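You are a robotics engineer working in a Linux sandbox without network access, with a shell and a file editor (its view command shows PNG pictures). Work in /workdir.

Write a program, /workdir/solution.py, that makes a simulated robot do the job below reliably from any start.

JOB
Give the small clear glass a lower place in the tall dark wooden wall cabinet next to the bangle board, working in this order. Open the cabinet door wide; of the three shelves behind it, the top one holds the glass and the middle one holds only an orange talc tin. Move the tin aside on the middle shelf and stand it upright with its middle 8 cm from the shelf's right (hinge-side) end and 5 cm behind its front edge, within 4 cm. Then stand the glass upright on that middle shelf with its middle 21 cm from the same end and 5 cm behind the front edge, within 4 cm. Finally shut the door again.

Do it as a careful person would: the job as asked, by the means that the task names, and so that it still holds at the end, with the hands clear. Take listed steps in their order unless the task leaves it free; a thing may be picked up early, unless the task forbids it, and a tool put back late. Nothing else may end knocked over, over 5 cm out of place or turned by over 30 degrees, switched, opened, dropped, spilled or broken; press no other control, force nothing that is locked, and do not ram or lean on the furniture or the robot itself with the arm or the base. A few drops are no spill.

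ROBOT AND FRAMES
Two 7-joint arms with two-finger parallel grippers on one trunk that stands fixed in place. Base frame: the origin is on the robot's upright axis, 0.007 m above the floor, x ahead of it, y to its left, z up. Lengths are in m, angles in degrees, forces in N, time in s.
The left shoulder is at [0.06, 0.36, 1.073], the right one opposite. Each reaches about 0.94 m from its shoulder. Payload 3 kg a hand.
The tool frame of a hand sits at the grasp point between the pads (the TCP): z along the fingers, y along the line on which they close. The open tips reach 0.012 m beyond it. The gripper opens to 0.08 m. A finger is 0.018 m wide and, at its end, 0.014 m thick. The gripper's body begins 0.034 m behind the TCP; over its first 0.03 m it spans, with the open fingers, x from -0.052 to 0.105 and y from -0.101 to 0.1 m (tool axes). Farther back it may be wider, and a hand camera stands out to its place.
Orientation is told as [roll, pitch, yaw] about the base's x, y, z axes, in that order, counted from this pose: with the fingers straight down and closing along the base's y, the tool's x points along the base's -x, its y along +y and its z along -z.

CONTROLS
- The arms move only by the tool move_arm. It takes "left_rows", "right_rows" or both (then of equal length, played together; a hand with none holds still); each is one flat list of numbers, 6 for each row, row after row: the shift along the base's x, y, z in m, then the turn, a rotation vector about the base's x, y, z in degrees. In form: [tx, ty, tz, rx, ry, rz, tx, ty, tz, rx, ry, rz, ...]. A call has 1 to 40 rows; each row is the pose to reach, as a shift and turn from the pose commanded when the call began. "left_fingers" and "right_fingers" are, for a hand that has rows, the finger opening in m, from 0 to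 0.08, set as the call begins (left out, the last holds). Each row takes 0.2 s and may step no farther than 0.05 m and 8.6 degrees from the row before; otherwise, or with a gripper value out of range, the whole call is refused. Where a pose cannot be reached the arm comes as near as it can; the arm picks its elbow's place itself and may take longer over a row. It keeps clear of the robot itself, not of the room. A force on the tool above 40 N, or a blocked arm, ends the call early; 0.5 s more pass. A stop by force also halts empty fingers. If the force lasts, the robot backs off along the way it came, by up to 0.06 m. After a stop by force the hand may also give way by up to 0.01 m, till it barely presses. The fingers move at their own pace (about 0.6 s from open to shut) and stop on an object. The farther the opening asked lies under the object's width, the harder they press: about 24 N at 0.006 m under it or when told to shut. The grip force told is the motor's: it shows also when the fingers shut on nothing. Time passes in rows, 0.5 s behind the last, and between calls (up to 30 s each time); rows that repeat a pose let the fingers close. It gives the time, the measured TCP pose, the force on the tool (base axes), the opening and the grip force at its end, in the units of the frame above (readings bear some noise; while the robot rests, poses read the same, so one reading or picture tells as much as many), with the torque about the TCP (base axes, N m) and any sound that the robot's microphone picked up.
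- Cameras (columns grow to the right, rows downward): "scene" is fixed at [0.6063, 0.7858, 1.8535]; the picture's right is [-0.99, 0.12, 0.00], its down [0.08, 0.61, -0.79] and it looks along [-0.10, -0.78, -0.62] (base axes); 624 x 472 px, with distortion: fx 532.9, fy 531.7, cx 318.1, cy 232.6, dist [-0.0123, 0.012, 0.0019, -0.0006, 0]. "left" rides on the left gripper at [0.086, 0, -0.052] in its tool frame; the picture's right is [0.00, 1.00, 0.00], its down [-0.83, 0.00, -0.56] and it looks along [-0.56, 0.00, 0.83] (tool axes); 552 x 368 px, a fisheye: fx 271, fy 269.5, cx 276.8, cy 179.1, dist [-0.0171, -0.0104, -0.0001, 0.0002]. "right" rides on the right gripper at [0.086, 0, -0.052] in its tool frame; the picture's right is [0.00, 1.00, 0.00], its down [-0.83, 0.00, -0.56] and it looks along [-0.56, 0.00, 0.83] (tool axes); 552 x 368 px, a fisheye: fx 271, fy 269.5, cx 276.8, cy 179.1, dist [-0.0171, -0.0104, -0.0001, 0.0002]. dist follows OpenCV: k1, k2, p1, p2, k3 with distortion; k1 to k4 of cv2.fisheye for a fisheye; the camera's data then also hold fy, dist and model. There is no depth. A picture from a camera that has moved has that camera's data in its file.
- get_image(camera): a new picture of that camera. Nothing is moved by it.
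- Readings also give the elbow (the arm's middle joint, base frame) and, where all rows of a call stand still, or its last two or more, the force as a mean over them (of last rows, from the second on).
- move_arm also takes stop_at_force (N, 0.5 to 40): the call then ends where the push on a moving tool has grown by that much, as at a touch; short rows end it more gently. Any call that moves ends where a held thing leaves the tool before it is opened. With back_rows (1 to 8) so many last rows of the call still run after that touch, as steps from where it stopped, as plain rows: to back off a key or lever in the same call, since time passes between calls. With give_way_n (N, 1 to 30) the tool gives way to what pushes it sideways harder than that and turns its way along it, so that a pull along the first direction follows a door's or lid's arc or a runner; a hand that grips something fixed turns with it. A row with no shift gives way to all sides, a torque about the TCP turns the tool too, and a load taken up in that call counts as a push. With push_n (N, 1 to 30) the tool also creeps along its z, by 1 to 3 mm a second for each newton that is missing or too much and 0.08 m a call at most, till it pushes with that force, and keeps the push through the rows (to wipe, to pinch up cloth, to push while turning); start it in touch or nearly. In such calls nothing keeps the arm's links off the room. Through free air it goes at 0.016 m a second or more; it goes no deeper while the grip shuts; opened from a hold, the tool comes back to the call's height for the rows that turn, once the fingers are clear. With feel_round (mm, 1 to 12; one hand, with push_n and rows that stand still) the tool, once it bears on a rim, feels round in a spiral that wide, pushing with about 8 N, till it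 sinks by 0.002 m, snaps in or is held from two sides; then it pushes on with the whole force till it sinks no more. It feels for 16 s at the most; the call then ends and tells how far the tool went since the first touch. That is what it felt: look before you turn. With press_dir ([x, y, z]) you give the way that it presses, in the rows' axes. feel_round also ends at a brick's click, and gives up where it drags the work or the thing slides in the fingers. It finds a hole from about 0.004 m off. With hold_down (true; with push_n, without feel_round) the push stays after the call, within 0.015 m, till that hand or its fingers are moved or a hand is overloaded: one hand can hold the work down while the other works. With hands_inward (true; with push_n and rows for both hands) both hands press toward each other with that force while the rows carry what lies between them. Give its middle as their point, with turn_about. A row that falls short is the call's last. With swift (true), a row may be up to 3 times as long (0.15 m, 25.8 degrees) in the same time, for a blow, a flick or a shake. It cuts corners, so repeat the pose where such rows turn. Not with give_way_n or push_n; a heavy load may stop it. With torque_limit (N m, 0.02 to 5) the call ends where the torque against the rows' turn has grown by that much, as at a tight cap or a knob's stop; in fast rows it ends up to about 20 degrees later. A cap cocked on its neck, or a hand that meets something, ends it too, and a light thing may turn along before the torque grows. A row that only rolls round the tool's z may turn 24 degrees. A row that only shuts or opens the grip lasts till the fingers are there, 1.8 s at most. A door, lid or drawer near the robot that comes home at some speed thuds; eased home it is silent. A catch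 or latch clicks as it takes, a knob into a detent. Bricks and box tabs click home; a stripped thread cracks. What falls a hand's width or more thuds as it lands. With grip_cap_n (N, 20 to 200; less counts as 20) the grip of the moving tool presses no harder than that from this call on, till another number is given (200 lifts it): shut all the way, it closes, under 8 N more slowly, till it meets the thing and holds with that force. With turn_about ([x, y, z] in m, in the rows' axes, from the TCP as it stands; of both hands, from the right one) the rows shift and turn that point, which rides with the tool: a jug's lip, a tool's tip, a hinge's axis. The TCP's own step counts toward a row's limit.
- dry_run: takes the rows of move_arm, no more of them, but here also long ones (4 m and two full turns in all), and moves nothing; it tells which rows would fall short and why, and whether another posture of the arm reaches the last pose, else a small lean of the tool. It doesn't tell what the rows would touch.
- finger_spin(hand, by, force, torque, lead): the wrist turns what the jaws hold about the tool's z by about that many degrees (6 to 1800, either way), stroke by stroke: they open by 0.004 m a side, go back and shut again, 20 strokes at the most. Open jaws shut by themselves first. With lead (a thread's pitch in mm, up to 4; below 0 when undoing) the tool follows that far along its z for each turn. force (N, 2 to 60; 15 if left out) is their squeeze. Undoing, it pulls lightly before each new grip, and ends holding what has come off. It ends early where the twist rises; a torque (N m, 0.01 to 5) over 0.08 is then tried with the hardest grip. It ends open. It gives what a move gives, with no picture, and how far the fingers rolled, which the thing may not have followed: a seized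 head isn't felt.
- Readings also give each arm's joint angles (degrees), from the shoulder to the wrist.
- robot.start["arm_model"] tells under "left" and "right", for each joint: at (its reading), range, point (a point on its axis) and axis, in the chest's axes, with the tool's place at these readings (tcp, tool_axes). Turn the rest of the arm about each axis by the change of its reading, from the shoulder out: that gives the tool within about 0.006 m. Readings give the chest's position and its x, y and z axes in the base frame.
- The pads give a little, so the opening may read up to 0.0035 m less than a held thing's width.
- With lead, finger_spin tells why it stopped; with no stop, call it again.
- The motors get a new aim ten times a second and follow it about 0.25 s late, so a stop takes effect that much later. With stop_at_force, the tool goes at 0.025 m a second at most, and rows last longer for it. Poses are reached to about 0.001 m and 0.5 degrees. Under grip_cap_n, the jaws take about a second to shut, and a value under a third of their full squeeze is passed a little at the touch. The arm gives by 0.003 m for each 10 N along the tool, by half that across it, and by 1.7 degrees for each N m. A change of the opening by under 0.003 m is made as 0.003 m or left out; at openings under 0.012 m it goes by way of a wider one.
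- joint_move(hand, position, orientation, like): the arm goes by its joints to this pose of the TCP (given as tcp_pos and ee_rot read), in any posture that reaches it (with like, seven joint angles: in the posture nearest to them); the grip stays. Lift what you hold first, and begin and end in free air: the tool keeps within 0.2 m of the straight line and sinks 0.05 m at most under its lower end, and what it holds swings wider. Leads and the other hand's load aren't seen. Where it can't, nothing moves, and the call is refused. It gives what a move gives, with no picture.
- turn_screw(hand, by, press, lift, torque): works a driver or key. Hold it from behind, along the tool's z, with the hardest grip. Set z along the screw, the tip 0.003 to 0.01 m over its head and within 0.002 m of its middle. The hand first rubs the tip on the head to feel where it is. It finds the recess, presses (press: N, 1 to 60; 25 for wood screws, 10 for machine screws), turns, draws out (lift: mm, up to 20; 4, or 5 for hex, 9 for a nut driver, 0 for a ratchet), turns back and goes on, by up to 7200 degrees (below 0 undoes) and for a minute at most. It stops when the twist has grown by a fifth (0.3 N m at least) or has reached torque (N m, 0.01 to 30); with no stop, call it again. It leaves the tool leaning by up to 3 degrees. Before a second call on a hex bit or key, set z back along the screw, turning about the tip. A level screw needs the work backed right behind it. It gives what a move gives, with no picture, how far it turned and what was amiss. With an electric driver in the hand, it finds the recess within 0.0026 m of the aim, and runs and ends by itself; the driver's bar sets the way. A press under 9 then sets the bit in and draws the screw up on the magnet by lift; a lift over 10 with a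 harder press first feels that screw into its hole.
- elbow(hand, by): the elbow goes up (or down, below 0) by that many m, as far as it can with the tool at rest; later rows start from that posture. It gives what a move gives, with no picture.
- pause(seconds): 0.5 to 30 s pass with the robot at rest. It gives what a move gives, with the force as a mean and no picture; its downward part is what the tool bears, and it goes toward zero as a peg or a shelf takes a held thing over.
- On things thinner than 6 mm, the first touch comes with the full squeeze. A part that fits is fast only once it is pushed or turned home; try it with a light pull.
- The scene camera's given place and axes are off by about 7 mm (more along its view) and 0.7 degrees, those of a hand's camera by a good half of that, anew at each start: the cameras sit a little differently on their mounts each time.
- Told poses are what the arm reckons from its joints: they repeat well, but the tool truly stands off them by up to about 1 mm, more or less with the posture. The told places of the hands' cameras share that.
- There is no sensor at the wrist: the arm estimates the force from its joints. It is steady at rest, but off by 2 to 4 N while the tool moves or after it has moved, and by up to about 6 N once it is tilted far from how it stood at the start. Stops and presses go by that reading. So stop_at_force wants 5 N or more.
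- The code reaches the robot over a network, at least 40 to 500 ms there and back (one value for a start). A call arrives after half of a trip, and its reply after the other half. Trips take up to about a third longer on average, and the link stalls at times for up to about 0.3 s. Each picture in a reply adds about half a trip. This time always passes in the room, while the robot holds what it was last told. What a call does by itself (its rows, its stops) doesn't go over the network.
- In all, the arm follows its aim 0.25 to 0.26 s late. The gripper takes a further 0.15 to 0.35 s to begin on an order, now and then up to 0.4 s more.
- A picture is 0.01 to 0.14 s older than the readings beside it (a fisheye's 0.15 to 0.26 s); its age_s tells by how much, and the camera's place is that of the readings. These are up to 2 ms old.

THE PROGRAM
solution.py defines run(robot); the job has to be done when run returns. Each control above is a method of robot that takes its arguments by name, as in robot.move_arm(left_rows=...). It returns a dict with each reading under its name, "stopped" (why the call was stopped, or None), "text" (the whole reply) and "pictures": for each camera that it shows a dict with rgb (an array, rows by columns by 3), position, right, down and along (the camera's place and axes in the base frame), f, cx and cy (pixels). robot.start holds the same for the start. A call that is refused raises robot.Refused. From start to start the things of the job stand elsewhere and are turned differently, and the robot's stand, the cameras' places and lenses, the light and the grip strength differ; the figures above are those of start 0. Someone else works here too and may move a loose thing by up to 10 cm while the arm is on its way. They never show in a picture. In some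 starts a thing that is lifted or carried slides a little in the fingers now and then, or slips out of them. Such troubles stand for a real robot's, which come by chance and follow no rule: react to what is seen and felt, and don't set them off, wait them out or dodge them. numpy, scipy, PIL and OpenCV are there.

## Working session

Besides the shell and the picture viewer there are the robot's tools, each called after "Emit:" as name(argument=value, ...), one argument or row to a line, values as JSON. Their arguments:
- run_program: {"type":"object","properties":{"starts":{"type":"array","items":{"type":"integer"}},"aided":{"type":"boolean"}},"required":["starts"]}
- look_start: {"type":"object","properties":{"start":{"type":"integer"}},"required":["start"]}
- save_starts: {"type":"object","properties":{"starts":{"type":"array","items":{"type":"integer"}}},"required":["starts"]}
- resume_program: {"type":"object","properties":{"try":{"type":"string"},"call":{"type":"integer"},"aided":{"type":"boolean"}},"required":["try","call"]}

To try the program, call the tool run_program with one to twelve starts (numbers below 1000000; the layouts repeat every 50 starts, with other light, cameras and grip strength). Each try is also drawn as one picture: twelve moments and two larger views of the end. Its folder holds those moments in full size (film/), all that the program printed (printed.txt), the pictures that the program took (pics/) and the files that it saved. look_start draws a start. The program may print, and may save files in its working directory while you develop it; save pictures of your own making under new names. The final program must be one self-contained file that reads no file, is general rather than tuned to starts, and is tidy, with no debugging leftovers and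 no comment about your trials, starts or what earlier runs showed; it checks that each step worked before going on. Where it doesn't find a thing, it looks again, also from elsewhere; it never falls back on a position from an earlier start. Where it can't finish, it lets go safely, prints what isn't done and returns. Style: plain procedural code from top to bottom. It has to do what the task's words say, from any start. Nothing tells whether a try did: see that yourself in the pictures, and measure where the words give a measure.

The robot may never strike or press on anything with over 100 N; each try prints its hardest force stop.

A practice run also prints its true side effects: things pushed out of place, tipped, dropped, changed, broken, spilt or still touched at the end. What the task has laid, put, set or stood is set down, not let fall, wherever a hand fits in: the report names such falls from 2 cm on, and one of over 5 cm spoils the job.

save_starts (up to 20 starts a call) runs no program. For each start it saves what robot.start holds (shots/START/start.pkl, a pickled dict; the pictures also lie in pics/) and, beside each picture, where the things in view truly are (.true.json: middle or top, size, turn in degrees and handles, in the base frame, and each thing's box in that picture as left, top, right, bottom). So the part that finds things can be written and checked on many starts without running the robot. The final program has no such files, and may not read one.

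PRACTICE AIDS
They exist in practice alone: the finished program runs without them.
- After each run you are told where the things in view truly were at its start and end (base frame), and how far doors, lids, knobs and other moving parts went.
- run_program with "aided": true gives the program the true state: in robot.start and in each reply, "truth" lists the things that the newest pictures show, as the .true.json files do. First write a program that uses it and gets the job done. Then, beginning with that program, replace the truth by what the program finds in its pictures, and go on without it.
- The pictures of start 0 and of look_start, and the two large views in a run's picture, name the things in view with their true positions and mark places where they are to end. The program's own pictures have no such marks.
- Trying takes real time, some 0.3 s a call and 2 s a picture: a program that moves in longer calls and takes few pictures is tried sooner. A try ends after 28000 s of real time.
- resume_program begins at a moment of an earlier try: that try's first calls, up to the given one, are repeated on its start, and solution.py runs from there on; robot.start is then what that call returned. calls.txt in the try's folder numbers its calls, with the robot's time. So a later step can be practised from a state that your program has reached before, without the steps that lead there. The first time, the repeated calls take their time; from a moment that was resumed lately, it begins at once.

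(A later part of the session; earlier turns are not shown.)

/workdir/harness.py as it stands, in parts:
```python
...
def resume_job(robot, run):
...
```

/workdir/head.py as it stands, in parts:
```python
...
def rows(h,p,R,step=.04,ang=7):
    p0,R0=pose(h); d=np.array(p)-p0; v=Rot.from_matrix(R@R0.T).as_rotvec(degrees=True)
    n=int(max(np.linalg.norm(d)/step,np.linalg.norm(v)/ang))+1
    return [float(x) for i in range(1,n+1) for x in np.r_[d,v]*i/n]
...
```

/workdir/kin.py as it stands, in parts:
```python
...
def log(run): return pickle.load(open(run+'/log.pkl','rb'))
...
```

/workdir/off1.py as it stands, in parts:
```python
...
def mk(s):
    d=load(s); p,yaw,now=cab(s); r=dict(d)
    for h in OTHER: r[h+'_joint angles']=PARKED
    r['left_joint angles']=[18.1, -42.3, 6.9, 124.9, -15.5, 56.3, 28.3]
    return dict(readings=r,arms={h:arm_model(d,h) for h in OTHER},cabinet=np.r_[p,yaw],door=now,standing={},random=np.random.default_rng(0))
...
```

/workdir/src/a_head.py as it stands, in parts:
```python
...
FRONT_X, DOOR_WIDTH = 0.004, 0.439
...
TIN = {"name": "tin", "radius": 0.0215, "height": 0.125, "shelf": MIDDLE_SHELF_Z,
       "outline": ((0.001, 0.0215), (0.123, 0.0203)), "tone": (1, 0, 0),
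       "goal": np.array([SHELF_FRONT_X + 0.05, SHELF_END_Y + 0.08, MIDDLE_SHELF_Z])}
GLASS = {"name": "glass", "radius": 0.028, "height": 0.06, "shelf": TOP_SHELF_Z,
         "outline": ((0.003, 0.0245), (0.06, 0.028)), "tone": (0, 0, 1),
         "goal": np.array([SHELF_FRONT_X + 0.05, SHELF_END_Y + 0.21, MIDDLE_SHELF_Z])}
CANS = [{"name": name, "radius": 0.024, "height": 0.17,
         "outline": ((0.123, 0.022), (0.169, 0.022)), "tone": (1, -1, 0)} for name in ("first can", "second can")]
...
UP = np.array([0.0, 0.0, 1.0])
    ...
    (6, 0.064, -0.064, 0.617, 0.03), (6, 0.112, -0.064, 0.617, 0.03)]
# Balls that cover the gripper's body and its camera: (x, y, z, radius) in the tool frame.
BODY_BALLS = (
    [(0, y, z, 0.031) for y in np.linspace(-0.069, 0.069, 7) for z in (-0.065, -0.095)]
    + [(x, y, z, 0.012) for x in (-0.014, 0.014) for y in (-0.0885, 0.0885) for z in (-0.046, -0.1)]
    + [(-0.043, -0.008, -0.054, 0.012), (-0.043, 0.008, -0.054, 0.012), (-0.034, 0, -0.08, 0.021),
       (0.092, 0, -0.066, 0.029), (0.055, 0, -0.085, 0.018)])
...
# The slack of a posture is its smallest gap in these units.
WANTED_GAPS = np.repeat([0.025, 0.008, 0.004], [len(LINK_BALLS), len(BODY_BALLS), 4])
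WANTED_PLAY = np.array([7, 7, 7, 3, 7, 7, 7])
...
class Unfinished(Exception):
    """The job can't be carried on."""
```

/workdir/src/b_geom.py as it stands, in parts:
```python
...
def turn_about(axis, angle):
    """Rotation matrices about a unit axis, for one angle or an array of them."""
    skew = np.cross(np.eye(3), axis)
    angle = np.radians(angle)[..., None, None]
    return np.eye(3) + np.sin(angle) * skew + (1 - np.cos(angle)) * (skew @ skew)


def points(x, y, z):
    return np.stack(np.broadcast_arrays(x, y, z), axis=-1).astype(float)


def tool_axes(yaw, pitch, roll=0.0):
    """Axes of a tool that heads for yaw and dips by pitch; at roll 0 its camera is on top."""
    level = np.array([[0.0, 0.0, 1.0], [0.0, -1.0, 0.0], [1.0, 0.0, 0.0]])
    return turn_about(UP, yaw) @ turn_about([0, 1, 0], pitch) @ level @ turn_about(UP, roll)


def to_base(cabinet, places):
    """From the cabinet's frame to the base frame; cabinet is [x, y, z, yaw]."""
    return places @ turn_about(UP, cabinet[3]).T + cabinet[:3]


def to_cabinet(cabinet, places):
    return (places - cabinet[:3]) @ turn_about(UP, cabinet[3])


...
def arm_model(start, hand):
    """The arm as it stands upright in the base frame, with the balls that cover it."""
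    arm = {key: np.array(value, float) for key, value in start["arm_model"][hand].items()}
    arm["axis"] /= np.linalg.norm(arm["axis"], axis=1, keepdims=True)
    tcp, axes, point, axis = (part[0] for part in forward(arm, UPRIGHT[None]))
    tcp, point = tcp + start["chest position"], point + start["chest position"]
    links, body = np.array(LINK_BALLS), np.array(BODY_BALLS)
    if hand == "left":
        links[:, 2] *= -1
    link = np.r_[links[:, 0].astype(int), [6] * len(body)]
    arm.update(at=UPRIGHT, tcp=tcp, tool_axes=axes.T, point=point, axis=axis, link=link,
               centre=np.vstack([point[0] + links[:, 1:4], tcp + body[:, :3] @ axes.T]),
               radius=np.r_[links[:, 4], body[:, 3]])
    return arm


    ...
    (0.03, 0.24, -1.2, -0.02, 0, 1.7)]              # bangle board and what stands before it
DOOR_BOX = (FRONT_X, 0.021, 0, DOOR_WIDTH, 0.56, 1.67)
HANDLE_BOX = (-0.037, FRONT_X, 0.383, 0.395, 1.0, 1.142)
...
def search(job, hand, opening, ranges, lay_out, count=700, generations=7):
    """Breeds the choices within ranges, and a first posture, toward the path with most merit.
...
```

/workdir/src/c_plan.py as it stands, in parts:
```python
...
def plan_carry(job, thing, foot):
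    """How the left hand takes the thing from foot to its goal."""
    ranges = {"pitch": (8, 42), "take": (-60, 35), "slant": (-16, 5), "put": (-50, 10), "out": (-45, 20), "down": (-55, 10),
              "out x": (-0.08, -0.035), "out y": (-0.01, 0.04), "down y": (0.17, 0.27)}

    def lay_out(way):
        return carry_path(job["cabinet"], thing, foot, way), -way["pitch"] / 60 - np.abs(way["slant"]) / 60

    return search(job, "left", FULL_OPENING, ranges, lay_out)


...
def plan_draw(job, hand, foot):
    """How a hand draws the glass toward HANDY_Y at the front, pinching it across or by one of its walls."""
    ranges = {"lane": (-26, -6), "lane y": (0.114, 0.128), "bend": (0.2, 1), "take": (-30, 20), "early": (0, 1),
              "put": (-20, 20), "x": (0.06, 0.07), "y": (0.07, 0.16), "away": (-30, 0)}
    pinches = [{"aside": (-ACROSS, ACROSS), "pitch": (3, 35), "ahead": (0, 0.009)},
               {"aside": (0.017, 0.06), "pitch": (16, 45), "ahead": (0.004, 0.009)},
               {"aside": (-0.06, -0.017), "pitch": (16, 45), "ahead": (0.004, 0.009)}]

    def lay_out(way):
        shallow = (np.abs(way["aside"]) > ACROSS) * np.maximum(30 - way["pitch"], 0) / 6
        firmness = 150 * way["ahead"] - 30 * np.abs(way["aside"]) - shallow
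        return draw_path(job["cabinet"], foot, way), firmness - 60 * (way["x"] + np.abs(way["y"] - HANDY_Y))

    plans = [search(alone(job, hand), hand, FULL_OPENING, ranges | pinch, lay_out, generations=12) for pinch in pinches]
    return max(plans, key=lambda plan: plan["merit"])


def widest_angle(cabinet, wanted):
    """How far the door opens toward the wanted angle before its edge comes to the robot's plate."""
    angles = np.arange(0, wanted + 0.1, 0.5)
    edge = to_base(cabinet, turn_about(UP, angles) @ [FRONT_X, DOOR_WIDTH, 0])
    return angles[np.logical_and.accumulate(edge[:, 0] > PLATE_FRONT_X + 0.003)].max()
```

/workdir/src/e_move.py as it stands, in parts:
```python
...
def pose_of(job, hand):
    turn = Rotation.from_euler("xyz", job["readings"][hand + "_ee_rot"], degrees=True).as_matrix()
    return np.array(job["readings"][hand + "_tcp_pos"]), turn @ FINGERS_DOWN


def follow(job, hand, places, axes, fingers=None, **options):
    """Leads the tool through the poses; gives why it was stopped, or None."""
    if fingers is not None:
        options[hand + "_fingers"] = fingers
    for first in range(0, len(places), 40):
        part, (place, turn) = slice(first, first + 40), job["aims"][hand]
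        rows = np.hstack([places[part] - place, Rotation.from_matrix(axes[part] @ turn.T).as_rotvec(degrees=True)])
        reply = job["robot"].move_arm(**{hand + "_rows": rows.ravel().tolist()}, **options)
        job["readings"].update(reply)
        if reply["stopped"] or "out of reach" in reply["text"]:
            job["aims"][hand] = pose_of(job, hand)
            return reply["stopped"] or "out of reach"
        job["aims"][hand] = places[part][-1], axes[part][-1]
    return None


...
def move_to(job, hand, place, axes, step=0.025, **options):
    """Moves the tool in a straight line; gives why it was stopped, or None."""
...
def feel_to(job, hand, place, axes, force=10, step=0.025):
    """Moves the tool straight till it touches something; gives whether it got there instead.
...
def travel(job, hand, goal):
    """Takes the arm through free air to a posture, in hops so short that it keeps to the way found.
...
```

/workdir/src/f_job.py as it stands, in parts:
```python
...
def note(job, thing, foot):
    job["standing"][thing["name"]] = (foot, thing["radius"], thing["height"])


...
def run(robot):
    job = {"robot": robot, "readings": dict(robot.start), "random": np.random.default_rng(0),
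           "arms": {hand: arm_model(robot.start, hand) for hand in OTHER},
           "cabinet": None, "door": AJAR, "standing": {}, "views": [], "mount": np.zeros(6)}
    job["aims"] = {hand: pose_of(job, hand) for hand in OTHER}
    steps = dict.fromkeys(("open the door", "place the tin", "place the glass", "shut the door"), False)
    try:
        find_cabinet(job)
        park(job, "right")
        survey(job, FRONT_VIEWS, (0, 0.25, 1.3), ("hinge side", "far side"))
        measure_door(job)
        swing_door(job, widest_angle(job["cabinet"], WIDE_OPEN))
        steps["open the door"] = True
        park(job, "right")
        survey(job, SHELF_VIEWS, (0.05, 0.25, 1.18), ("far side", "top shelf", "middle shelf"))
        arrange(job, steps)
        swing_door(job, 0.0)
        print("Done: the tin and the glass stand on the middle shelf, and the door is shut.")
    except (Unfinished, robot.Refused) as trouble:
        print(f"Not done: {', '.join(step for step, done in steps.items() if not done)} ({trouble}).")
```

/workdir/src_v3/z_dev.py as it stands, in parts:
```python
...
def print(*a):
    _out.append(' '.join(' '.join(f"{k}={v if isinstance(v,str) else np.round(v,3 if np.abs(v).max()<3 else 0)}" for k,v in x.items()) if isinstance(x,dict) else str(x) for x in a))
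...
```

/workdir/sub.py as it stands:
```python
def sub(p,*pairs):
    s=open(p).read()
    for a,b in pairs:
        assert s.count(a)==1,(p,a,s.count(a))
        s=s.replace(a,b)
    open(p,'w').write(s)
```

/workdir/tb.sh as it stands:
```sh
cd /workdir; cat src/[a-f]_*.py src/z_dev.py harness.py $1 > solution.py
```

Emit:
resume_program(
  try="029_start13",
  call=392,
  aided=true,
)

```text
start 13: the program ran to its end; ended at 797 s after 85 calls; force stops 0; side effects: none; picture: runs/040_start13/film.png
truly, at the start (base frame, m): dark cabinet door middle [0.638, -0.024, 1.107], turned to 20.6 degrees (shut 0.0, open 110.0); talc tin middle [0.776, -0.032, 1.008], turned -97.0 degrees; dark cabinet middle shelf top [0.83, -0.039, 0.945], turned -97.0 degrees; blending glass middle [0.756, -0.111, 1.345], turned -97.0 degrees; necklace card middle [0.735, 0.315, 1.238], turned -97.0 degrees; hair clip card middle [0.756, 0.494, 1.238], turned -97.0 degrees; earring card middle [0.735, 0.315, 1.508], turned -97.0 degrees; necklace card middle [0.756, 0.494, 1.508], turned -97.0 degrees; body spray can middle [0.778, 0.069, 1.4], turned -98.0 degrees; necklace card middle [0.757, 0.697, 1.378], turned -97.0 degrees; necklace card middle [0.765, 0.695, 1.234], turned -97.0 degrees; necklace card middle [0.735, 0.315, 0.938], turned -97.0 degrees; body spray can middle [0.77, -0.004, 1.4], turned -94.0 degrees
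truly, at the end (base frame, m): dark cabinet door middle [0.458, -0.268, 1.107], turned to 107.6 degrees (shut 0.0, open 110.0); talc tin middle [0.769, -0.15, 1.008], turned -124.0 degrees; dark cabinet middle shelf top [0.83, -0.039, 0.945], turned -97.0 degrees; blending glass middle [0.798, -0.178, 1.345], turned -90.0 degrees; body spray can middle [0.77, -0.003, 1.4], turned -96.0 degrees; body spray can middle [0.778, 0.069, 1.4], turned -98.0 degrees; face wash tube middle [0.779, 0.143, 1.39], turned -101.0 degrees; earring card middle [0.735, 0.315, 1.508], turned -97.0 degrees
truly, parts that move: dark cabinet door turns from 0 (shut) to 110 (open) degrees: 20.6 at the start, 20.6 to 107.6 on the way, 107.6 at the end; turntable switch slides from 0 (shut) to 2 (open) mm: -0 at the start, -0 to -0 on the way, -0 at the end; turntable plate turns from 0 (shut) to 360 (open) degrees: -0 at the start, -0 to -0 on the way, -0 at the end
ain [-100.  -44.   90.   77.   23.   40. -156.] [(0.14, 0.081, [-1.1, -0.7, -1.7]), (0.14, 0.092, [0.2, 0.4, -2.2]), (0.14, 0.106, [-0.2, 0.6, -0.9]), (0.14, 0.107, [2.9, 0.3, -2.0]), (0.03, 0.107, [3.2, 1.9, 0.2]), (0.03, 0.107, [1.9, 1.6, -1.1]), (0.03, 0.106, [2.5, 2.3, -0.7]), (0.03, 0.099, [-0.5, 2.3, -0.1]), (0.03, 0.094, [0.7, 0.1, -1.2]), (0.03, 0.092, [-2.1, 2.5, -1.5]), (0.14, 0.093, [-1.0, 1.8, -0.9]), (0.14, 0.094, [-1.7, 2.4, 0.0]), (0.14, 0.094, [-0.6, 1.0, -1.9]), (0.14, 0.094, [0.4, 1.5, -1.6]), (0.14, 0.101, [0.8, 1.3, 0.2]), (0.14, 0.101, [0.4, 3.0, -1.3]), (0.03, 0.101, [1.5, 3.0, -0.7]), (0.03, 0.099, [2.0, 4.0, -0.7]), (0.03, 0.092, [-1.3, 3.8, 0.1]), (0.03, 0.09, [-0.3, 2.9, -1.2]), (0.03, 0.086, [1.1, 3.3, -0.9]), (0.03, 0.084, [-0.3, 1.8, -1.0])]
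!! +y4 [ -80.  -42.   78.   92.   19.   37. -154.] []
!! +z30 [-110.  -40.   98.   66.   16.   45. -153.] [(0.14, 0.048, [-0.2, -0.3, -1.8]), (0.14, 0.067, [0.2, -0.5, -0.7]), (0.14, 0.075, [0.5, -1.6, -0.6]), (0.14, 0.076, [1.9, 1.0, -1.3]), (0.14, 0.079, [1.3, 0.6, -0.4]), (0.14, 0.085, [-1.5, 1.6, 0.3]), (0.03, 0.082, [0.7, 2.5, -1.9]), (0.03, 0.06, [-1.6, 0.1, 0.1]), (0.14, 0.085, [0.2, -0.6, -1.4]), (0.14, 0.087, [0.2, -0.3, -0.7]), (0.14, 0.089, [-0.4, -1.4, -1.6]), (0.14, 0.091, [-0.7, -0.7, -1.5]), (0.14, 0.097, [2.2, 1.7, -0.9]), (0.14, 0.108, [15.3, 1.8, -0.9]), (0.03, 0.106, [2.2, 2.2, -1.3]), (0.03, 0.106, [3.4, 3.4, -1.3]), (0.03, 0.105, [1.6, 3.4, -1.5]), (0.03, 0.104, [-0.6, 2.6, -3.1]), (0.03, 0.101, [-1.3, 3.1, -1.9]), (0.03, 0.099, [-0.6, 2.6, -0.9])]
!! +z130 +y40 [-107.  -34.   95.   50.   13.   63. -152.] [(0.14, 0.024, [-0.4, -1.3, -1.9]), (0.14, 0.015, [-0.9, -0.9, -1.9]), (0.14, 0.02, [-1.3, -0.7, -1.7]), (0.14, 0.012, [-0.1, -1.3, -2.5]), (0.14, 0.016, [0.8, 0.1, -1.5]), (0.14, 0.016, [1.0, -0.3, -1.0]), (0.14, 0.023, [-0.4, -1.0, -2.3]), (0.14, 0.014, [0.9, -1.2, -1.8]), (0.14, 0.019, [0.6, -1.0, -2.5]), (0.14, 0.012, [-0.6, -1.6, -1.7]), (0.14, 0.015, [-0.1, -0.7, -1.5]), (0.14, 0.007, [0.6, -0.9, -1.1])]
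!! elbow [ -78.  -35.   81.   92.    4.   37. -145.] [(0.14, 0.081, [-0.1, -1.3, -2.0]), (0.14, 0.072, [-0.3, -1.4, -0.5]), (0.14, 0.081, [-0.1, -0.2, -2.7]), (0.14, 0.074, [-0.9, 0.5, -1.5]), (0.14, 0.073, [-0.1, -1.2, -2.3]), (0.14, 0.084, [-0.6, -0.1, -1.6]), (0.14, 0.088, [-0.3, 2.2, -1.4]), (0.14, 0.1, [-1.0, -1.5, -0.2]), (0.14, 0.103, [-0.1, -1.2, -0.7]), (0.14, 0.115, [0.9, -0.3, -1.1]), (0.03, 0.097, [-2.7, 2.3, -0.8]), (0.03, 0.081, [-0.7, 1.7, -0.7])]
```

```bash
cd /workdir && export OMP_NUM_THREADS=1 && cat harness.py && cat src/[a-f]_*.py | grep -v '# DEV' > S.py && python - <<'E'
import kin, numpy as np, S
from S import *
np.set_printoptions(suppress=True, precision=4, linewidth=200)
def truecab(run):
    L=kin.log(run); D=[t for n,k,r in L for t in r.get('truth',[]) if t['name']=='dark cabinet door'][0]
    p=np.array(D['pivot']); h=np.array(D['handles'][0]); yaw=np.degrees(np.arctan2(-(h-p)[0],(h-p)[1]))-D['now']-4.6
    return np.r_[p[:2],p[2],yaw],D
for run,base in (('040_start13','020_start13'),('037_start13','020_start13'),('036_start31','034_start31')):
    cab,D=truecab('runs/'+base); print(run,cab,{k:v for k,v in D.items() if k in('size','centre','pivot','now')})
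    L=kin.log('runs/'+run); c=0
    for i,(n,k,r) in enumerate(L):
        if n=='move_arm' and 'right_rows' in k and r['stopped'] and 1.3<r['right_tcp_pos'][2]<1.45:
            p,A=pose_of({'readings':r},'right')
            corner=to_base(cab,turn_about(UP,107.6)@[0.021,0,0])
            # point on vertical corner line with tool x = 0
            t=-((corner-p)@A)[0]/(UP@A)[0]; q=(corner+t*UP-p)@A
            c+=1
            if c<26: print(i,to_cabinet(cab,p),'corner in tool',q,r['right_force'],r['right_torque'])
E
```

```text
import sys, re; sys.path.insert(0, '/workdir'); import kin
def resume_job(robot, run):
    n = int(run.split('start')[1]); st = kin.log('/workdir/runs/' + run)[0][2]
    l = [l for l in open(f'/workdir/runs/{run}/dev.txt') if l.startswith('!survey')][-1]; a = re.findall(r'\[([^\]]*)\]', l)
    D = [t for t in st['truth'] if t['name'] == 'dark cabinet door'][0]; p = np.array(D['pivot']); h = np.array(D['handles'][0])
    cabinet = np.r_[p, np.degrees(np.arctan2(-(h-p)[0], (h-p)[1])) - D['now'] - 4.6] + np.array(a[1].split(), float) / [1e3, 1e3, 1e3, 1]
    job = {"robot": robot, "readings": dict(st, **robot.pause(seconds=0.5)), "random": np.random.default_rng(0),
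           "arms": {hand: arm_model(st, hand) for hand in OTHER}, "cabinet": cabinet, "door": 95.0, "standing": {}, "views": [],
           "mount": np.array(a[2].split(), float) / np.repeat([1e3, 1], 3)}
    job["aims"] = {hand: pose_of(job, hand) for hand in OTHER}
    return job
def glass_now(job, hand='left'):
    T = job['robot'].get_image(camera=hand)['truth']
    return [((to_cabinet(job['cabinet'], np.array(t['centre'])) - .03 * UP).round(3).tolist(), t['tilt']) for t in T if t['name'] == 'blending glass']
040_start13 [ 0.676  -0.241  -0.005  -7.1365] {'centre': [0.638, -0.024, 1.107], 'pivot': [0.676, -0.241, -0.005], 'now': 20.6}
3 [0.08   0.1118 1.402 ] corner in tool [-0.      0.1053 -0.0784] [-1.1, -0.7, -1.7] [0.43, -0.12, -0.08]
4 [0.0914 0.1105 1.4021] corner in tool [ 0.      0.1063 -0.0909] [0.2, 0.4, -2.2] [0.2, 0.02, 0.03]
5 [0.105  0.1083 1.4013] corner in tool [-0.      0.1063 -0.1068] [-0.2, 0.6, -0.9] [0.21, 0.0, 0.06]
6 [0.1061 0.1084 1.4011] corner in tool [ 0.      0.1055 -0.1095] [2.9, 0.3, -2.0] [0.08, 0.05, 0.09]
8 [0.1064 0.1079 1.4017] corner in tool [-0.      0.1053 -0.1098] [3.2, 1.9, 0.2] [0.17, 0.36, -0.1]
9 [0.1061 0.1077 1.4017] corner in tool [ 0.      0.1056 -0.1091] [1.9, 1.6, -1.1] [0.15, 0.04, -0.13]
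10 [0.1055 0.1081 1.4024] corner in tool [-0.      0.1061 -0.1082] [2.5, 2.3, -0.7] [0.2, 0.04, -0.02]
11 [0.0983 0.1093 1.4026] corner in tool [-0.      0.1064 -0.0986] [-0.5, 2.3, -0.1] [0.06, 0.07, -0.08]
12 [0.0937 0.1101 1.4032] corner in tool [ 0.      0.1065 -0.0934] [0.7, 0.1, -1.2] [0.38, 0.0, 0.01]
13 [0.0917 0.1102 1.4023] corner in tool [ 0.      0.1062 -0.091 ] [-2.1, 2.5, -1.5] [0.05, -0.22, -0.42]
14 [0.0925 0.1099 1.4026] corner in tool [ 0.      0.1064 -0.0915] [-1.0, 1.8, -0.9] [0.06, -0.1, -0.26]
15 [0.0928 0.1103 1.4028] corner in tool [ 0.      0.1066 -0.092 ] [-1.7, 2.4, 0.0] [0.11, 0.03, -0.34]
16 [0.0931 0.1095 1.4032] corner in tool [-0.      0.1064 -0.0918] [-0.6, 1.0, -1.9] [0.16, -0.15, -0.23]
17 [0.0929 0.1097 1.403 ] corner in tool [-0.      0.1064 -0.0918] [0.4, 1.5, -1.6] [0.18, 0.04, -0.18]
18 [0.1007 0.1088 1.4025] corner in tool [ 0.      0.1065 -0.1011] [0.8, 1.3, 0.2] [-0.03, 0.23, -0.35]
19 [0.1007 0.1095 1.4023] corner in tool [ 0.      0.1064 -0.1018] [0.4, 3.0, -1.3] [0.18, -0.18, -0.48]
20 [0.1    0.1094 1.4013] corner in tool [-0.      0.106  -0.1016] [1.5, 3.0, -0.7] [0.06, 0.03, -0.16]
21 [0.0986 0.1097 1.4015] corner in tool [-0.      0.1063 -0.0996] [2.0, 4.0, -0.7] [0.03, 0.27, -0.33]
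22 [0.0918 0.1112 1.4004] corner in tool [-0.      0.1064 -0.0922] [-1.3, 3.8, 0.1] [0.08, 0.05, -0.26]
23 [0.0895 0.1108 1.4017] corner in tool [ 0.      0.106  -0.0891] [-0.3, 2.9, -1.2] [0.18, -0.23, -0.39]
24 [0.0857 0.111  1.4009] corner in tool [-0.      0.1057 -0.0847] [1.1, 3.3, -0.9] [0.09, 0.23, -0.34]
25 [0.0829 0.1121 1.4018] corner in tool [-0.      0.1058 -0.082 ] [-0.3, 1.8, -1.0] [0.17, 0.07, -0.21]
32 [0.0468 0.1162 1.4323] corner in tool [ 0.      0.1031 -0.0426] [-0.2, -0.3, -1.8] [0.17, -0.21, -0.02]
33 [0.0668 0.1137 1.4323] corner in tool [ 0.      0.1045 -0.0637] [0.2, -0.5, -0.7] [0.22, -0.02, 0.09]
34 [0.0743 0.1129 1.4324] corner in tool [-0.      0.1049 -0.0726] [0.5, -1.6, -0.6] [0.36, 0.12, 0.02]
037_start13 [ 0.676  -0.241  -0.005  -7.1365] {'centre': [0.638, -0.024, 1.107], 'pivot': [0.676, -0.241, -0.005], 'now': 20.6}
70 [0.103  0.0968 1.3678] corner in tool [ 0.      0.1057 -0.0842] [0.3, 1.0, -1.3] [0.18, 0.05, -0.19]
71 [0.1011 0.0982 1.3673] corner in tool [-0.      0.1058 -0.083 ] [0.6, 1.5, -1.9] [0.26, -0.12, -0.27]
72 [0.0982 0.0999 1.3671] corner in tool [ 0.      0.1054 -0.081 ] [0.0, -0.2, -1.1] [0.19, 0.02, -0.03]
036_start31 [ 0.697  -0.187  -0.007   1.4708] {'centre': [0.628, 0.022, 1.105], 'pivot': [0.697, -0.187, -0.007], 'now': 20.1}
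106 [0.1093 0.1064 1.3829] corner in tool [-0.      0.1054 -0.1085] [-1.3, -0.3, -0.2] [-0.23, 0.07, 0.01]
```

```bash
cd /workdir && cat map6.py off1.py; python - <<'E'
import kin
L=kin.log('runs/034_start31')
seen={}
for n,k,r in L:
    for t in r.get('truth') or []:
        seen.setdefault(t['name'],t)
for k in ('body spray can','blending glass','talc tin','dark cabinet door'): print(seen[k])
E
```

```text
import sys,pickle
from off1 import *
import kin
for s in map(int,sys.argv[1:]):
    job=mk(s); c=job['cabinet']; rg=np.random.default_rng(s); cx=rg.uniform(.056,.073)
    job['standing']['c1']=(np.array([cx,.246,1.32]),.024,.17);job['standing']['c2']=(np.array([cx,.32,1.32]),.024,.17)
    for a in (rg.uniform(-90,-45),rg.uniform(-45,0),rg.uniform(0,50)):
        r=rg.uniform(.06,.1); foot=np.array([cx+r*np.cos(np.radians(a)),.139+r*np.sin(np.radians(a)),1.32]); w=to_base(c,foot+.03*UP)
        dist=[np.linalg.norm(w-[.06,y,1.073]) for y in (.36,-.36)]; row=[]
        for hand,door in (('left',95),('right',108)):
            job['door']=widest_angle(c,door); b=plan_draw(job,hand,foot)
            row.append('%s %4.1f a%3d p%2d t%3d y%2d'%(hand[0],b['slack'],b['aside']*1e3,b['pitch'],b['take'],b['y']*100+.5))
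            if b['slack']>.3: break
        print('%2d'%s,'%3d'%a,foot[:2],'d %.3f %.3f'%tuple(dist),'OK ' if b['slack']>.2 else 'NO ',*row,flush=True)
import sys,time
from kin import load,cab
exec(''.join(open('src/'+f).read() for f in ['a_head.py','b_geom.py','c_plan.py']).replace('print("swing", plans[-1])','print("  swing",fmt(plans[-1]))'))
np.set_printoptions(suppress=True,linewidth=200,precision=3)
def fmt(p): return ' '.join(f"{k}={v if isinstance(v,str) else np.round(v,3 if np.abs(v).max()<3 else 0)}" for k,v in p.items() if k!='merit')
def mk(s):
    d=load(s); p,yaw,now=cab(s); r=dict(d)
    for h in OTHER: r[h+'_joint angles']=PARKED
    r['left_joint angles']=[18.1, -42.3, 6.9, 124.9, -15.5, 56.3, 28.3]
    return dict(readings=r,arms={h:arm_model(d,h) for h in OTHER},cabinet=np.r_[p,yaw],door=now,standing={},random=np.random.default_rng(0))
if __name__=='__main__':
  for s in map(int,sys.argv[1:]):
    job=mk(s); t=time.time(); tg=widest_angle(job['cabinet'],95); print('START',s,job['cabinet'],tg)
    for k in range(3):
        g=plan_swing(job,tg); job['door']=g['to']
        if abs(job['door']-tg)<.1: break
    job['door']=tg
    print('  tin',fmt(plan_carry(job,TIN,np.array([.09,.22,.95]))))
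    job['standing']['c1']=(np.array([.056,.246,1.32]),.024,.17);job['standing']['c2']=(np.array([.056,.32,1.32]),.024,.17)
    job['standing']['tin']=(TIN['goal'],.0215,.125)
    print('  glass',fmt(plan_carry(job,GLASS,np.array([.073,.138,1.32]))),round(time.time()-t))
{'name': 'body spray can', 'centre': [0.76, 0.135, 1.398], 'size': [0.048, 0.048, 0.17], 'yaw': -90.0, 'tilt': 0, 'foot_top_z': [1.313, 1.483]}
{'name': 'blending glass', 'centre': [0.766, -0.046, 1.343], 'size': [0.056, 0.055, 0.06], 'yaw': -88.0, 'tilt': 0, 'foot_top_z': [1.313, 1.373]}
{'name': 'talc tin', 'centre': [0.785, 0.031, 1.005], 'size': [0.043, 0.043, 0.125], 'yaw': 101.0, 'tilt': 0, 'foot_top_z': [0.943, 1.068]}
{'name': 'dark cabinet door', 'centre': [0.628, 0.022, 1.105], 'handles': [[0.525, 0.163, 1.063]], 'moves': 'turns', 'axis': [0.0, 0.0, 1.0], 'pivot': [0.697, -0.187, -0.007], 'now': 20.1, 'shut_open': [0.0, 110.0]}
```

```bash
cd /workdir && cat > t4.py <<'E'
def _run(robot):
    job = resume_job(robot, '019_start7'); hand = 'left'; c = job['cabinet']
    note(job, TIN, TIN['goal'])
    for roll in (90, -90):
        def lay_out(ch):
            p = to_base(c, points(np.linspace(-0.05, 0.17, 12), ch['y'], 0.95 + 0.12))
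            return (p, np.broadcast_to(tool_axes(c[3] + ch['h'], 0.0, float(roll)), p.shape + (3,))), -np.abs(ch['h']) / 10
        plan = search(job, hand, 0.08, {'y': (0.22, 0.3), 'h': (-25, 10)}, lay_out); print('!!', plan)
        if plan['slack'] < 0.3 or not travel(job, hand, plan['posture']): continue
        A = tool_axes(c[3] + plan['h'], 0.0, float(roll))
        for x in (0.075, 0.09, 0.11, 0.13, 0.165):
            p = to_base(c, np.array([x, plan['y'], 0.95 + 0.115]))
            if not feel_to(job, hand, p, A): print('!! touch'); break
            feel_to(job, hand, p - 0.02 * UP, A, force=5, step=0.001)
            r = robot.pause(seconds=1); job['readings'].update(r); q, B = pose_of(job, hand)
            print('!!', roll, x, to_cabinet(c, q), to_cabinet(c, q - (x - 0.03) * B[:, 2])[2], r['left_force'], B[2].round(3))
            move_to(job, hand, p, A)
        move_to(job, hand, to_base(c, np.array([-0.05, plan['y'], 0.95 + 0.12])), A)
    print('!!', c)
E
sh tb.sh t4.py
```

```text
(no output)
```

Emit:
resume_program(
  try="019_start7",
  call=170,
  aided=true,
)

```text
start 7: the program ran to its end; ended at 398 s after 67 calls; force stops 0; side effects: none; picture: runs/041_start7/film.png
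truly, at the start (base frame, m): dark cabinet door middle [0.671, 0.11, 1.111], turned to 9.6 degrees (shut 0.0, open 110.0); talc tin middle [0.764, 0.109, 1.011], turned -91.0 degrees; blending glass middle [0.753, 0.03, 1.349], turned -91.0 degrees
truly, at the end (base frame, m): dark cabinet door middle [0.471, -0.113, 1.111], turned to 95.4 degrees (shut 0.0, open 110.0); talc tin middle [0.774, -0.02, 1.011], turned -121.0 degrees; dark cabinet middle shelf top [0.822, 0.109, 0.949], turned -91.0 degrees; blending glass middle [0.762, -0.054, 1.349], turned -89.0 degrees; body spray can middle [0.755, 0.137, 1.404], turned -88.0 degrees; body spray can middle [0.754, 0.211, 1.404], turned -92.0 degrees; necklace card middle [0.689, 0.45, 0.941], turned -91.0 degrees; face wash tube middle [0.748, 0.284, 1.394], turned -94.0 degrees; necklace card middle [0.689, 0.45, 1.241], turned -91.0 degrees; shampoo bottle middle [0.749, 0.094, 0.669], turned -86.0 degrees; shampoo bottle middle [0.75, 0.181, 0.669], turned -89.0 degrees; shampoo bottle middle [0.802, 0.093, 0.669], turned -86.0 degrees
truly, parts that move: dark cabinet door turns from 0 (shut) to 110 (open) degrees: 9.6 at the start, 9.6 to 95.4 on the way, 95.4 at the end
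!! y=0.247 h=-0.004 hand=left posture=[ -82.  -14.  107.  133. -146.   46. -101.] slack=1.041 merit=19.0
!! 90 0.075 [0.075 0.247 1.049] 1.0494785392979742 [2.6, 0.1, 1.5] [-0.003 -1.    -0.002]
!! 90 0.09 [0.09  0.248 1.05 ] 1.0494905621910613 [2.7, -0.1, 2.5] [ 0.003 -1.     0.003]
!! 90 0.11 [0.11  0.248 1.05 ] 1.0495603756446905 [1.6, -1.2, 1.0] [-0.005 -1.     0.002]
!! 90 0.13 [0.13  0.247 1.05 ] 1.0493254682267241 [0.2, -2.1, 1.0] [ 0.003 -1.     0.002]
!! 90 0.165 [0.165 0.247 1.049] 1.0498712372233188 [0.5, 0.8, -0.1] [-0.002 -1.    -0.003]
!! y=0.22 h=-0.004 hand=left posture=[  20.    6.    9.  132. -144.   54.   66.] slack=2.18 merit=20.0
!! -90 0.075 [0.075 0.22  1.05 ] 1.0495785386998617 [1.3, -1.8, 0.9] [-0.005  1.    -0.002]
!! -90 0.09 [0.09  0.219 1.051] 1.0506 [2.4, -0.5, 0.8] [ 0.  1. -0.]
!! -90 0.11 [0.11  0.22  1.052] 1.0521 [3.3, -0.8, 2.3] [ 0.002  1.    -0.   ]
!! -90 0.13 [0.13  0.22  1.053] 1.0528745325707611 [1.7, 0.8, 3.2] [-0.002  1.    -0.002]
!! -90 0.165 [0.165 0.22  1.054] 1.052757531295239 [1.3, -0.9, 2.4] [-0.002  1.     0.007]
!! [ 0.691 -0.109 -0.    -0.875]
```

```bash
cd /workdir && cp -r src src_v4 && python - <<'E'
from sub import sub
sub('src/a_head.py',
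('''# Balls that cover the gripper's body and its camera: (x, y, z, radius) in the tool frame.
BODY_BALLS = (
    [(0, y, z, 0.031) for y in np.linspace(-0.069, 0.069, 7) for z in (-0.065, -0.095)]
    + [(x, y, z, 0.012) for x in (-0.014, 0.014) for y in (-0.0885, 0.0885) for z in (-0.046, -0.1)]
''','''# Balls that cover its gripper's body and camera: (x, y, z, radius) in the tool frame.
BODY_BALLS = (
    [(0, y, z, 0.031) for z, end in ((-0.065, 0.071), (-0.095, 0.073)) for y in np.linspace(-0.069, end, 7)]
    + [(x, y, z, 0.012) for z, end in ((-0.046, 0.0885), (-0.1, 0.092)) for y in (-0.0885, end) for x in (-0.014, 0.014)]
'''),
('"radius": 0.024, "height": 0.17','"radius": 0.022, "height": 0.17'),
('[0.025, 0.008, 0.004]','[0.025, 0.007, 0.004]'))
sub('src/b_geom.py',
('''        links[:, 2] *= -1
''','''        links[:, 2] *= -1
        body[:, 1] *= -1
'''),
('(FRONT_X, 0.021, 0, DOOR','(FRONT_X, 0.024, 0, DOOR'))
E
sed -i 's/,\.024,\.17)/,.022,.17)/g' map6.py off1.py
export OMP_NUM_THREADS=1 OPENBLAS_NUM_THREADS=1
(python map6.py $(seq 0 2 39) > m6a.txt 2>&1 &) ; timeout 570 python map6.py $(seq 1 2 39) > m6b.txt 2>&1; cat m6a.txt m6b.txt | wc -l; cat m6a.txt m6b.txt | grep -c OK
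```

```text
46
30
```

```bash
cd /workdir && cat m6a.txt m6b.txt | sort -n -s -k1,1; ls -t *.txt | head
```

```text
 0 -77 [0.086 0.049] d 0.925 0.861 OK  l  0.6 a 55 p19 t-14 y14
 0 -43 [0.137 0.073] d 0.959 0.915 NO  l -2.0 a -1 p 3 t-27 y14 r -1.2 a  4 p 3 t-13 y14
 0   0 [0.151 0.14 ] d 0.947 0.954 NO  l -2.0 a -1 p 3 t 20 y14 r -2.0 a  1 p 3 t 11 y14
 1 -47 [0.114 0.086] d 0.848 0.904 OK  l  0.5 a  0 p12 t-21 y13
 1 -38 [0.125 0.091] d 0.855 0.915 OK  l  0.4 a  1 p13 t-16 y14
 1  47 [0.128 0.208] d 0.817 0.970 NO  l -0.7 a-60 p22 t 20 y14 r -2.0 a  0 p 5 t -8 y13
 2 -76 [0.08  0.057] d 0.910 0.855 OK  l  0.5 a 55 p19 t-10 y13
 2  -8 [0.149 0.126] d 0.941 0.941 NO  l -0.7 a  0 p 5 t  0 y14 r -2.0 a  0 p 3 t  7 y13
 2   4 [0.128 0.144] d 0.916 0.930 OK  l  0.5 a-56 p17 t-19 y14
 3 -79 [0.069 0.076] d 0.942 0.827 OK  l  0.0 a  8 p 4 t-30 y14 r  1.0 a 60 p21 t  3 y14
 3  -8 [0.134 0.127] d 0.961 0.896 OK  l -2.0 a  0 p 3 t -1 y13 r  0.4 a -4 p21 t  4 y13
 3  29 [0.127 0.178] d 0.929 0.902 OK  l -2.0 a  0 p 3 t 13 y13 r  0.5 a-60 p30 t -1 y14
 4 -66 [0.105 0.061] d 0.929 0.863 OK  l  0.5 a 48 p16 t -9 y13
 4  -1 [0.147 0.138] d 0.940 0.932 NO  l -2.0 a  0 p 4 t 17 y14 r -1.7 a -6 p 3 t  5 y13
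 4   4 [0.164 0.145] d 0.953 0.950 NO  l -2.0 a  0 p 3 t 20 y13 r -2.0 a  0 p 3 t  6 y14
 5 -53 [0.107 0.089] d 0.955 0.896 OK  l -2.0 a  0 p 3 t-23 y13 r  0.5 a  4 p12 t-18 y13
 5 -21 [0.14  0.111] d 0.975 0.933 NO  l -2.0 a  1 p 3 t 10 y13 r -0.2 a -5 p 7 t  0 y13
 5  14 [0.144 0.158] d 0.961 0.955 NO  l -2.0 a  0 p 3 t 20 y13 r -2.0 a  0 p 5 t 20 y14
 6 -74 [0.092 0.043] d 0.896 0.865 OK  l  0.5 a 37 p26 t-30 y13
 6 -28 [0.14  0.098] d 0.911 0.927 OK  l  0.3 a  0 p12 t-11 y14
 6  18 [0.148 0.167] d 0.890 0.960 NO  l  0.3 a-58 p16 t -6 y14 r -2.0 a  2 p 3 t 20 y13
 7 -49 [0.113 0.084] d 0.884 0.862 OK  l  0.5 a  0 p14 t-23 y14
 7 -10 [0.16  0.122] d 0.909 0.918 OK  l  0.4 a  6 p11 t  7 y14
 7  11 [0.126 0.151] d 0.869 0.901 OK  l  0.6 a-60 p20 t-19 y14
 8 -45 [0.128 0.071] d 0.679 1.064 OK  l  0.4 a  0 p17 t-28 y13
 8 -30 [0.127 0.1  ] d 0.665 1.071 OK  l  0.4 a  5 p11 t -9 y14
 8  39 [0.121 0.188] d 0.631 1.093 OK  l  0.3 a-58 p44 t 16 y14
 9 -77 [0.091 0.053] d 0.930 0.883 OK  l  0.7 a 56 p16 t-12 y12
 9 -17 [0.163 0.109] d 0.966 0.966 NO  l -2.0 a  0 p 3 t  0 y14 r -2.0 a  0 p 3 t 13 y14
 9  38 [0.144 0.198] d 0.917 0.983 NO  l -2.0 a  0 p 3 t 20 y13 r -2.0 a  0 p 4 t 20 y13
10 -80 [0.085 0.06 ] d 0.862 0.883 OK  l  0.7 a 42 p23 t-18 y14
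10  -7 [0.137 0.13 ] d 0.879 0.956 OK  l  0.6 a-58 p29 t-29 y14
10   7 [0.159 0.15 ] d 0.892 0.984 OK  l  0.4 a-59 p22 t-15 y14
11 -67 [0.083 0.078] d 0.851 0.884 OK  l  0.4 a 27 p30 t-15 y14
11 -17 [0.151 0.109] d 0.894 0.955 NO  l  0.3 a -3 p12 t -6 y13 r -2.0 a  0 p 3 t -8 y14
11   1 [0.121 0.141] d 0.856 0.941 NO  l  0.3 a-30 p30 t -6 y14 r -1.7 a -6 p 3 t  6 y13
12 -47 [0.11  0.085] d 0.956 0.886 OK  l -2.0 a  0 p 3 t-24 y14 r  0.3 a  7 p10 t-19 y14
12 -36 [0.116 0.098] d 0.956 0.896 OK  l -2.0 a  0 p 3 t-15 y13 r  0.3 a  2 p10 t-14 y13
12   8 [0.146 0.153] d 0.964 0.944 NO  l -2.0 a  0 p 3 t 20 y13 r -2.0 a  0 p 6 t 17 y14
13 -51 [0.11 0.09] d 0.945 0.809 OK  l -0.0 a -1 p 9 t-25 y14 r  0.7 a -1 p13 t-22 y13
13  -8 [0.167 0.125] d 0.979 0.871 OK  l -2.0 a  0 p 3 t  7 y14 r  0.7 a  0 p18 t  6 y13
13  13 [0.153 0.158] d 0.953 0.872 OK  l -2.0 a  0 p 3 t 20 y13 r  0.8 a-43 p24 t  1 y14
14 -73 [0.094 0.057] d 0.938 0.866 OK  l -2.0 a  5 p 3 t-30 y14 r  0.3 a 59 p16 t -7 y13
14 -13 [0.15 0.12] d 0.956 0.936 NO  l -2.0 a -1 p 3 t  4 y13 r -0.1 a -7 p 8 t  1 y13
14  43 [0.136 0.201] d 0.913 0.955 NO  l -2.0 a  0 p 3 t 20 y13 r -2.0 a  0 p 3 t 20 y14
16 -70 [0.094 0.059] d 0.819 0.745 OK  l  0.4 a 49 p29 t-12 y14
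16 -40 [0.112 0.099] d 0.809 0.774 OK  l  0.5 a  0 p12 t-16 y14
16  17 [0.156 0.167] d 0.810 0.839 OK  l  0.3 a-49 p36 t  1 y14
m6a.txt
m6b.txt
m6.txt
m5a.txt
m5b.txt
m4b.txt
m4a.txt
```

```bash
cd /workdir && pkill -f map6.py; sort -n -s -k1,1 m6.txt | head -51 | grep -c NO; sort -n -s -k1,1 m6.txt | head -51 | grep NO | cut -c1-100; export OMP_NUM_THREADS=1 OPENBLAS_NUM_THREADS=1; cat > map7.py <<'E'
import sys
from off1 import *
for s in map(int,sys.argv[1:]):
    job=mk(s); c=job['cabinet']; job['door']=widest_angle(c,95); out=[]
    for cx in (.056,.073):
        job['standing']={'c1':(np.array([cx,.246,1.32]),.022,.17),'c2':(np.array([cx,.32,1.32]),.022,.17),'tin':(TIN['goal'],.0215,.125)}
        out.append(round(plan_carry(job,GLASS,np.array([cx,.139,1.32]))['slack'],2))
    job['standing']={}
    print(s,job['door'],'glass',*out,'tin',round(plan_carry(job,TIN,np.array([.09,.22,.95]))['slack'],2),flush=True)
E
(python map7.py $(seq 0 2 39) > m7a.txt 2>&1 &) ; timeout 560 python map7.py $(seq 1 2 39) > m7b.txt 2>&1; sleep 5; cat m7a.txt m7b.txt | sort -n | paste - - -
```

```text
13
 0 -43 [0.137 0.073] d 0.959 0.915 NO  l -2.0 a  0 p 3 t-25 y13 r -0.9 a  6 p 3 t-12 y13
 0   0 [0.151 0.14 ] d 0.947 0.954 NO  l -2.0 a  0 p 5 t 20 y13 r -2.0 a  0 p 3 t  9 y13
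 1  47 [0.128 0.208] d 0.817 0.970 NO  l -0.9 a-60 p24 t 20 y13 r -2.0 a -4 p 3 t 20 y13
 2  -8 [0.149 0.126] d 0.941 0.941 NO  l -0.7 a  3 p 4 t  1 y14 r -2.0 a  0 p 3 t 11 y13
 4  -1 [0.147 0.138] d 0.940 0.932 NO  l -2.0 a  0 p 3 t 19 y13 r -1.6 a -3 p 3 t 10 y13
 4   4 [0.164 0.145] d 0.953 0.950 NO  l -2.0 a  0 p 4 t 19 y13 r -2.0 a  0 p 3 t 13 y13
 5 -21 [0.14  0.111] d 0.975 0.933 NO  l -2.0 a  0 p 3 t 10 y13 r -0.1 a -7 p 8 t  0 y13
 5  14 [0.144 0.158] d 0.961 0.955 NO  l -2.0 a  0 p 3 t 20 y13 r -2.0 a  0 p 3 t 20 y13
 9 -17 [0.163 0.109] d 0.966 0.966 NO  l -2.0 a  0 p 3 t  0 y13 r -2.0 a  0 p 3 t  1 y13
 9  38 [0.144 0.198] d 0.917 0.983 NO  l -2.0 a  0 p 3 t 19 y13 r -2.0 a  0 p 3 t  8 y13
12   8 [0.146 0.153] d 0.964 0.944 NO  l -2.0 a  0 p 3 t 16 y13 r -2.0 a  0 p 3 t 18 y13
14 -13 [0.15 0.12] d 0.956 0.936 NO  l -2.0 a  0 p 3 t  5 y13 r -0.0 a -7 p 9 t  5 y13
14  43 [0.136 0.201] d 0.913 0.955 NO  l -2.0 a -1 p 3 t 20 y13 r -2.0 a  0 p 3 t 19 y13
0 95.0 glass 1.24 1.2 tin 2.13	1 95.0 glass 1.25 1.19 tin 2.14	2 95.0 glass 1.22 1.2 tin 2.14
3 95.0 glass 1.25 1.11 tin 2.0	4 95.0 glass 1.23 1.19 tin 2.03	5 95.0 glass 1.26 1.21 tin 2.07
6 95.0 glass 1.23 1.23 tin 2.22	7 95.0 glass 1.26 1.21 tin 2.1	8 95.0 glass 1.21 1.19 tin 1.73
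9 95.0 glass 1.25 1.21 tin 2.07	10 95.0 glass 1.2 1.2 tin 2.15	11 95.0 glass 1.25 1.2 tin 2.38
12 95.0 glass 1.23 1.22 tin 2.01	13 95.0 glass 1.22 1.21 tin 2.09	14 95.0 glass 1.25 1.19 tin 2.22
15 95.0 glass 1.26 1.21 tin 2.06	16 78.0 glass 0.63 0.72 tin 2.12	17 95.0 glass 1.24 1.2 tin 2.26
18 95.0 glass 1.24 1.2 tin 2.05	19 95.0 glass 1.25 1.22 tin 1.91	20 95.0 glass 1.24 1.2 tin 2.21
21 95.0 glass 1.25 1.21 tin 2.04	22 95.0 glass 1.25 1.2 tin 2.04	23 95.0 glass 1.25 1.22 tin 2.2
24 95.0 glass 1.23 1.21 tin 2.08	25 95.0 glass 1.24 0.9 tin 2.02	26 95.0 glass 1.26 1.2 tin 2.0
27 95.0 glass 1.25 1.19 tin 2.04	28 95.0 glass 1.26 1.22 tin 2.24	29 95.0 glass 1.22 0.81 tin 1.95
30 95.0 glass 1.22 1.22 tin 2.14	31 95.0 glass 1.24 1.21 tin 1.92	32 95.0 glass 1.26 1.23 tin 2.3
33 95.0 glass 1.1 0.39 tin 1.8	34 81.5 glass 0.78 0.85 tin 1.87	35 95.0 glass 1.18 1.09 tin 2.09
36 95.0 glass 1.25 1.2 tin 2.03	37 95.0 glass 1.26 1.22 tin 2.15	39 95.0 glass 1.26 0.72 tin 2.01
```

```bash
cd /workdir && python - <<'E'
from sub import sub
sub('src/a_head.py',
('''    + [(x, y, z, 0.012) for z, end in ((-0.046, 0.0885), (-0.1, 0.092)) for y in (-0.0885, end) for x in (-0.014, 0.014)]
''','''    + [(x, y, z, 0.012) for z, end in ((-0.046, 0.0885), (-0.1, 0.092))
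       for y in (-0.0885, end) for x in (-0.014, 0.014)]
'''),
('''"""The job can't be carried on."""''','''"""The job can't be carried on. It is raised only after the hands have let go."""'''))
sub('src/c_plan.py',
('''    ranges = {"pitch": (8, 42), "take": (-60, 35), "slant": (-16, 5), "put": (-50, 10), "out": (-45, 20), "down": (-55, 10),
              "out x": (-0.08, -0.035), "out y": (-0.01, 0.04), "down y": (0.17, 0.27)}
''','''    ranges = {"pitch": (8, 42), "take": (-60, 35), "slant": (-16, 5), "put": (-50, 10), "out": (-45, 20),
              "out x": (-0.08, -0.035), "out y": (-0.01, 0.04), "down": (-55, 10), "down y": (0.17, 0.27)}
'''),
('"lane y": (0.114, 0.128)','"lane y": (0.116, 0.13)'))
sub('src/e_move.py',
('''        reply = job["robot"].move_arm(**{hand + "_rows": rows.ravel().tolist()}, **options)
''','''        try:
            reply = job["robot"].move_arm(**{hand + "_rows": rows.ravel().tolist()}, **options)
        except job["robot"].Refused:
            return "refused"
'''))
sub('src/f_job.py',('except (Unfinished, robot.Refused) as trouble','except Unfinished as trouble'))
E
sh build.sh final; awk 'length>120{print FILENAME":"FNR": "length}' solution.py; sh tb.sh t2.py; cat t2.py
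```

```text
1081 solution.py
def _run(robot):
    import glob
    # the earlier try whose readings at some call match this start
    runs = ['019_start7', '019_start11', '020_start13', '020_start14', '020_start24', '034_start26', '034_start31']
    def dist(r): return min(np.abs(np.array(x['left_joint angles']) - robot.start['left_joint angles']).max() for n, k, x in kin.log('/workdir/runs/' + r) if 'left_joint angles' in x)
    name = min(runs, key=dist); print('!!', name)
    job = resume_job(robot, name)
    steps = {}
    try:
        arrange(job, steps); swing_door(job, 0.0); print("Done: ok")
    except (Unfinished, robot.Refused) as trouble:
        print("Not done", trouble)
```

Emit:
resume_program(
  try="034_start31",
  call=176,
  aided=true,
)

```text
start 31: the program ran to its end; ended at 673 s after 237 calls; force stops 0; side effects: none; picture: runs/042_start31/film.png
truly, at the start (base frame, m): dark cabinet door middle [0.628, 0.022, 1.105], turned to 20.1 degrees (shut 0.0, open 110.0); talc tin middle [0.785, 0.031, 1.005], turned 101.0 degrees; blending glass middle [0.766, -0.046, 1.343], turned -88.0 degrees; earring card middle [0.672, 0.371, 1.505], turned -88.0 degrees
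truly, at the end (base frame, m): dark cabinet door middle [0.705, 0.033, 1.105], turned to -0.0 degrees (shut 0.0, open 110.0); earring card middle [0.672, 0.371, 1.505], turned -88.0 degrees; necklace card middle [0.672, 0.371, 1.235], turned -88.0 degrees; talc tin middle [0.771, -0.049, 1.768], turned -87.0 degrees
truly, parts that move: dark cabinet door turns from 0 (shut) to 110 (open) degrees: 20.1 at the start, -0 to 107.6 on the way, -0 at the end; turntable switch slides from 0 (shut) to 2 (open) mm: -0 at the start, -0 to -0 on the way, -0 at the end; turntable plate turns from 0 (shut) to 360 (open) degrees: -0 at the start, -0 to -0 on the way, -0 at the end
!! 034_start31
Done: ok
```

Emit:
resume_program(
  try="020_start13",
  call=214,
  aided=true,
)

```text
start 13: the program ran to its end; ended at 656 s after 218 calls; force stops 0; side effects: none; picture: runs/043_start13/film.png
truly, at the start (base frame, m): dark cabinet door middle [0.638, -0.024, 1.107], turned to 20.6 degrees (shut 0.0, open 110.0); talc tin middle [0.776, -0.032, 1.008], turned -97.0 degrees; dark cabinet middle shelf top [0.83, -0.039, 0.945], turned -97.0 degrees; blending glass middle [0.756, -0.111, 1.345], turned -97.0 degrees; necklace card middle [0.735, 0.315, 1.238], turned -97.0 degrees; hair clip card middle [0.756, 0.494, 1.238], turned -97.0 degrees; earring card middle [0.735, 0.315, 1.508], turned -97.0 degrees; necklace card middle [0.756, 0.494, 1.508], turned -97.0 degrees; body spray can middle [0.778, 0.069, 1.4], turned -98.0 degrees; necklace card middle [0.757, 0.697, 1.378], turned -97.0 degrees; necklace card middle [0.765, 0.695, 1.234], turned -97.0 degrees; necklace card middle [0.735, 0.315, 0.938], turned -97.0 degrees; body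 spray can middle [0.77, -0.004, 1.4], turned -94.0 degrees
truly, at the end (base frame, m): dark cabinet door middle [0.716, -0.025, 1.107], turned to -0.0 degrees (shut 0.0, open 110.0); earring card middle [0.735, 0.315, 1.508], turned -97.0 degrees; necklace card middle [0.735, 0.315, 1.238], turned -97.0 degrees; talc tin middle [0.777, -0.051, 1.77], turned -97.0 degrees; talc tin middle [0.77, -0.115, 1.77], turned -96.0 degrees; talc tin middle [0.835, -0.058, 1.77], turned -101.0 degrees; talc tin middle [0.757, -0.178, 1.77], turned -96.0 degrees
truly, parts that move: dark cabinet door turns from 0 (shut) to 110 (open) degrees: 20.6 at the start, -0 to 107.6 on the way, -0 at the end; turntable switch slides from 0 (shut) to 2 (open) mm: -0 at the start, -0 to -0 on the way, -0 at the end; turntable plate turns from 0 (shut) to 360 (open) degrees: -0 at the start, -0 to -0 on the way, -0 at the end
!! 020_start13
Done: ok
```

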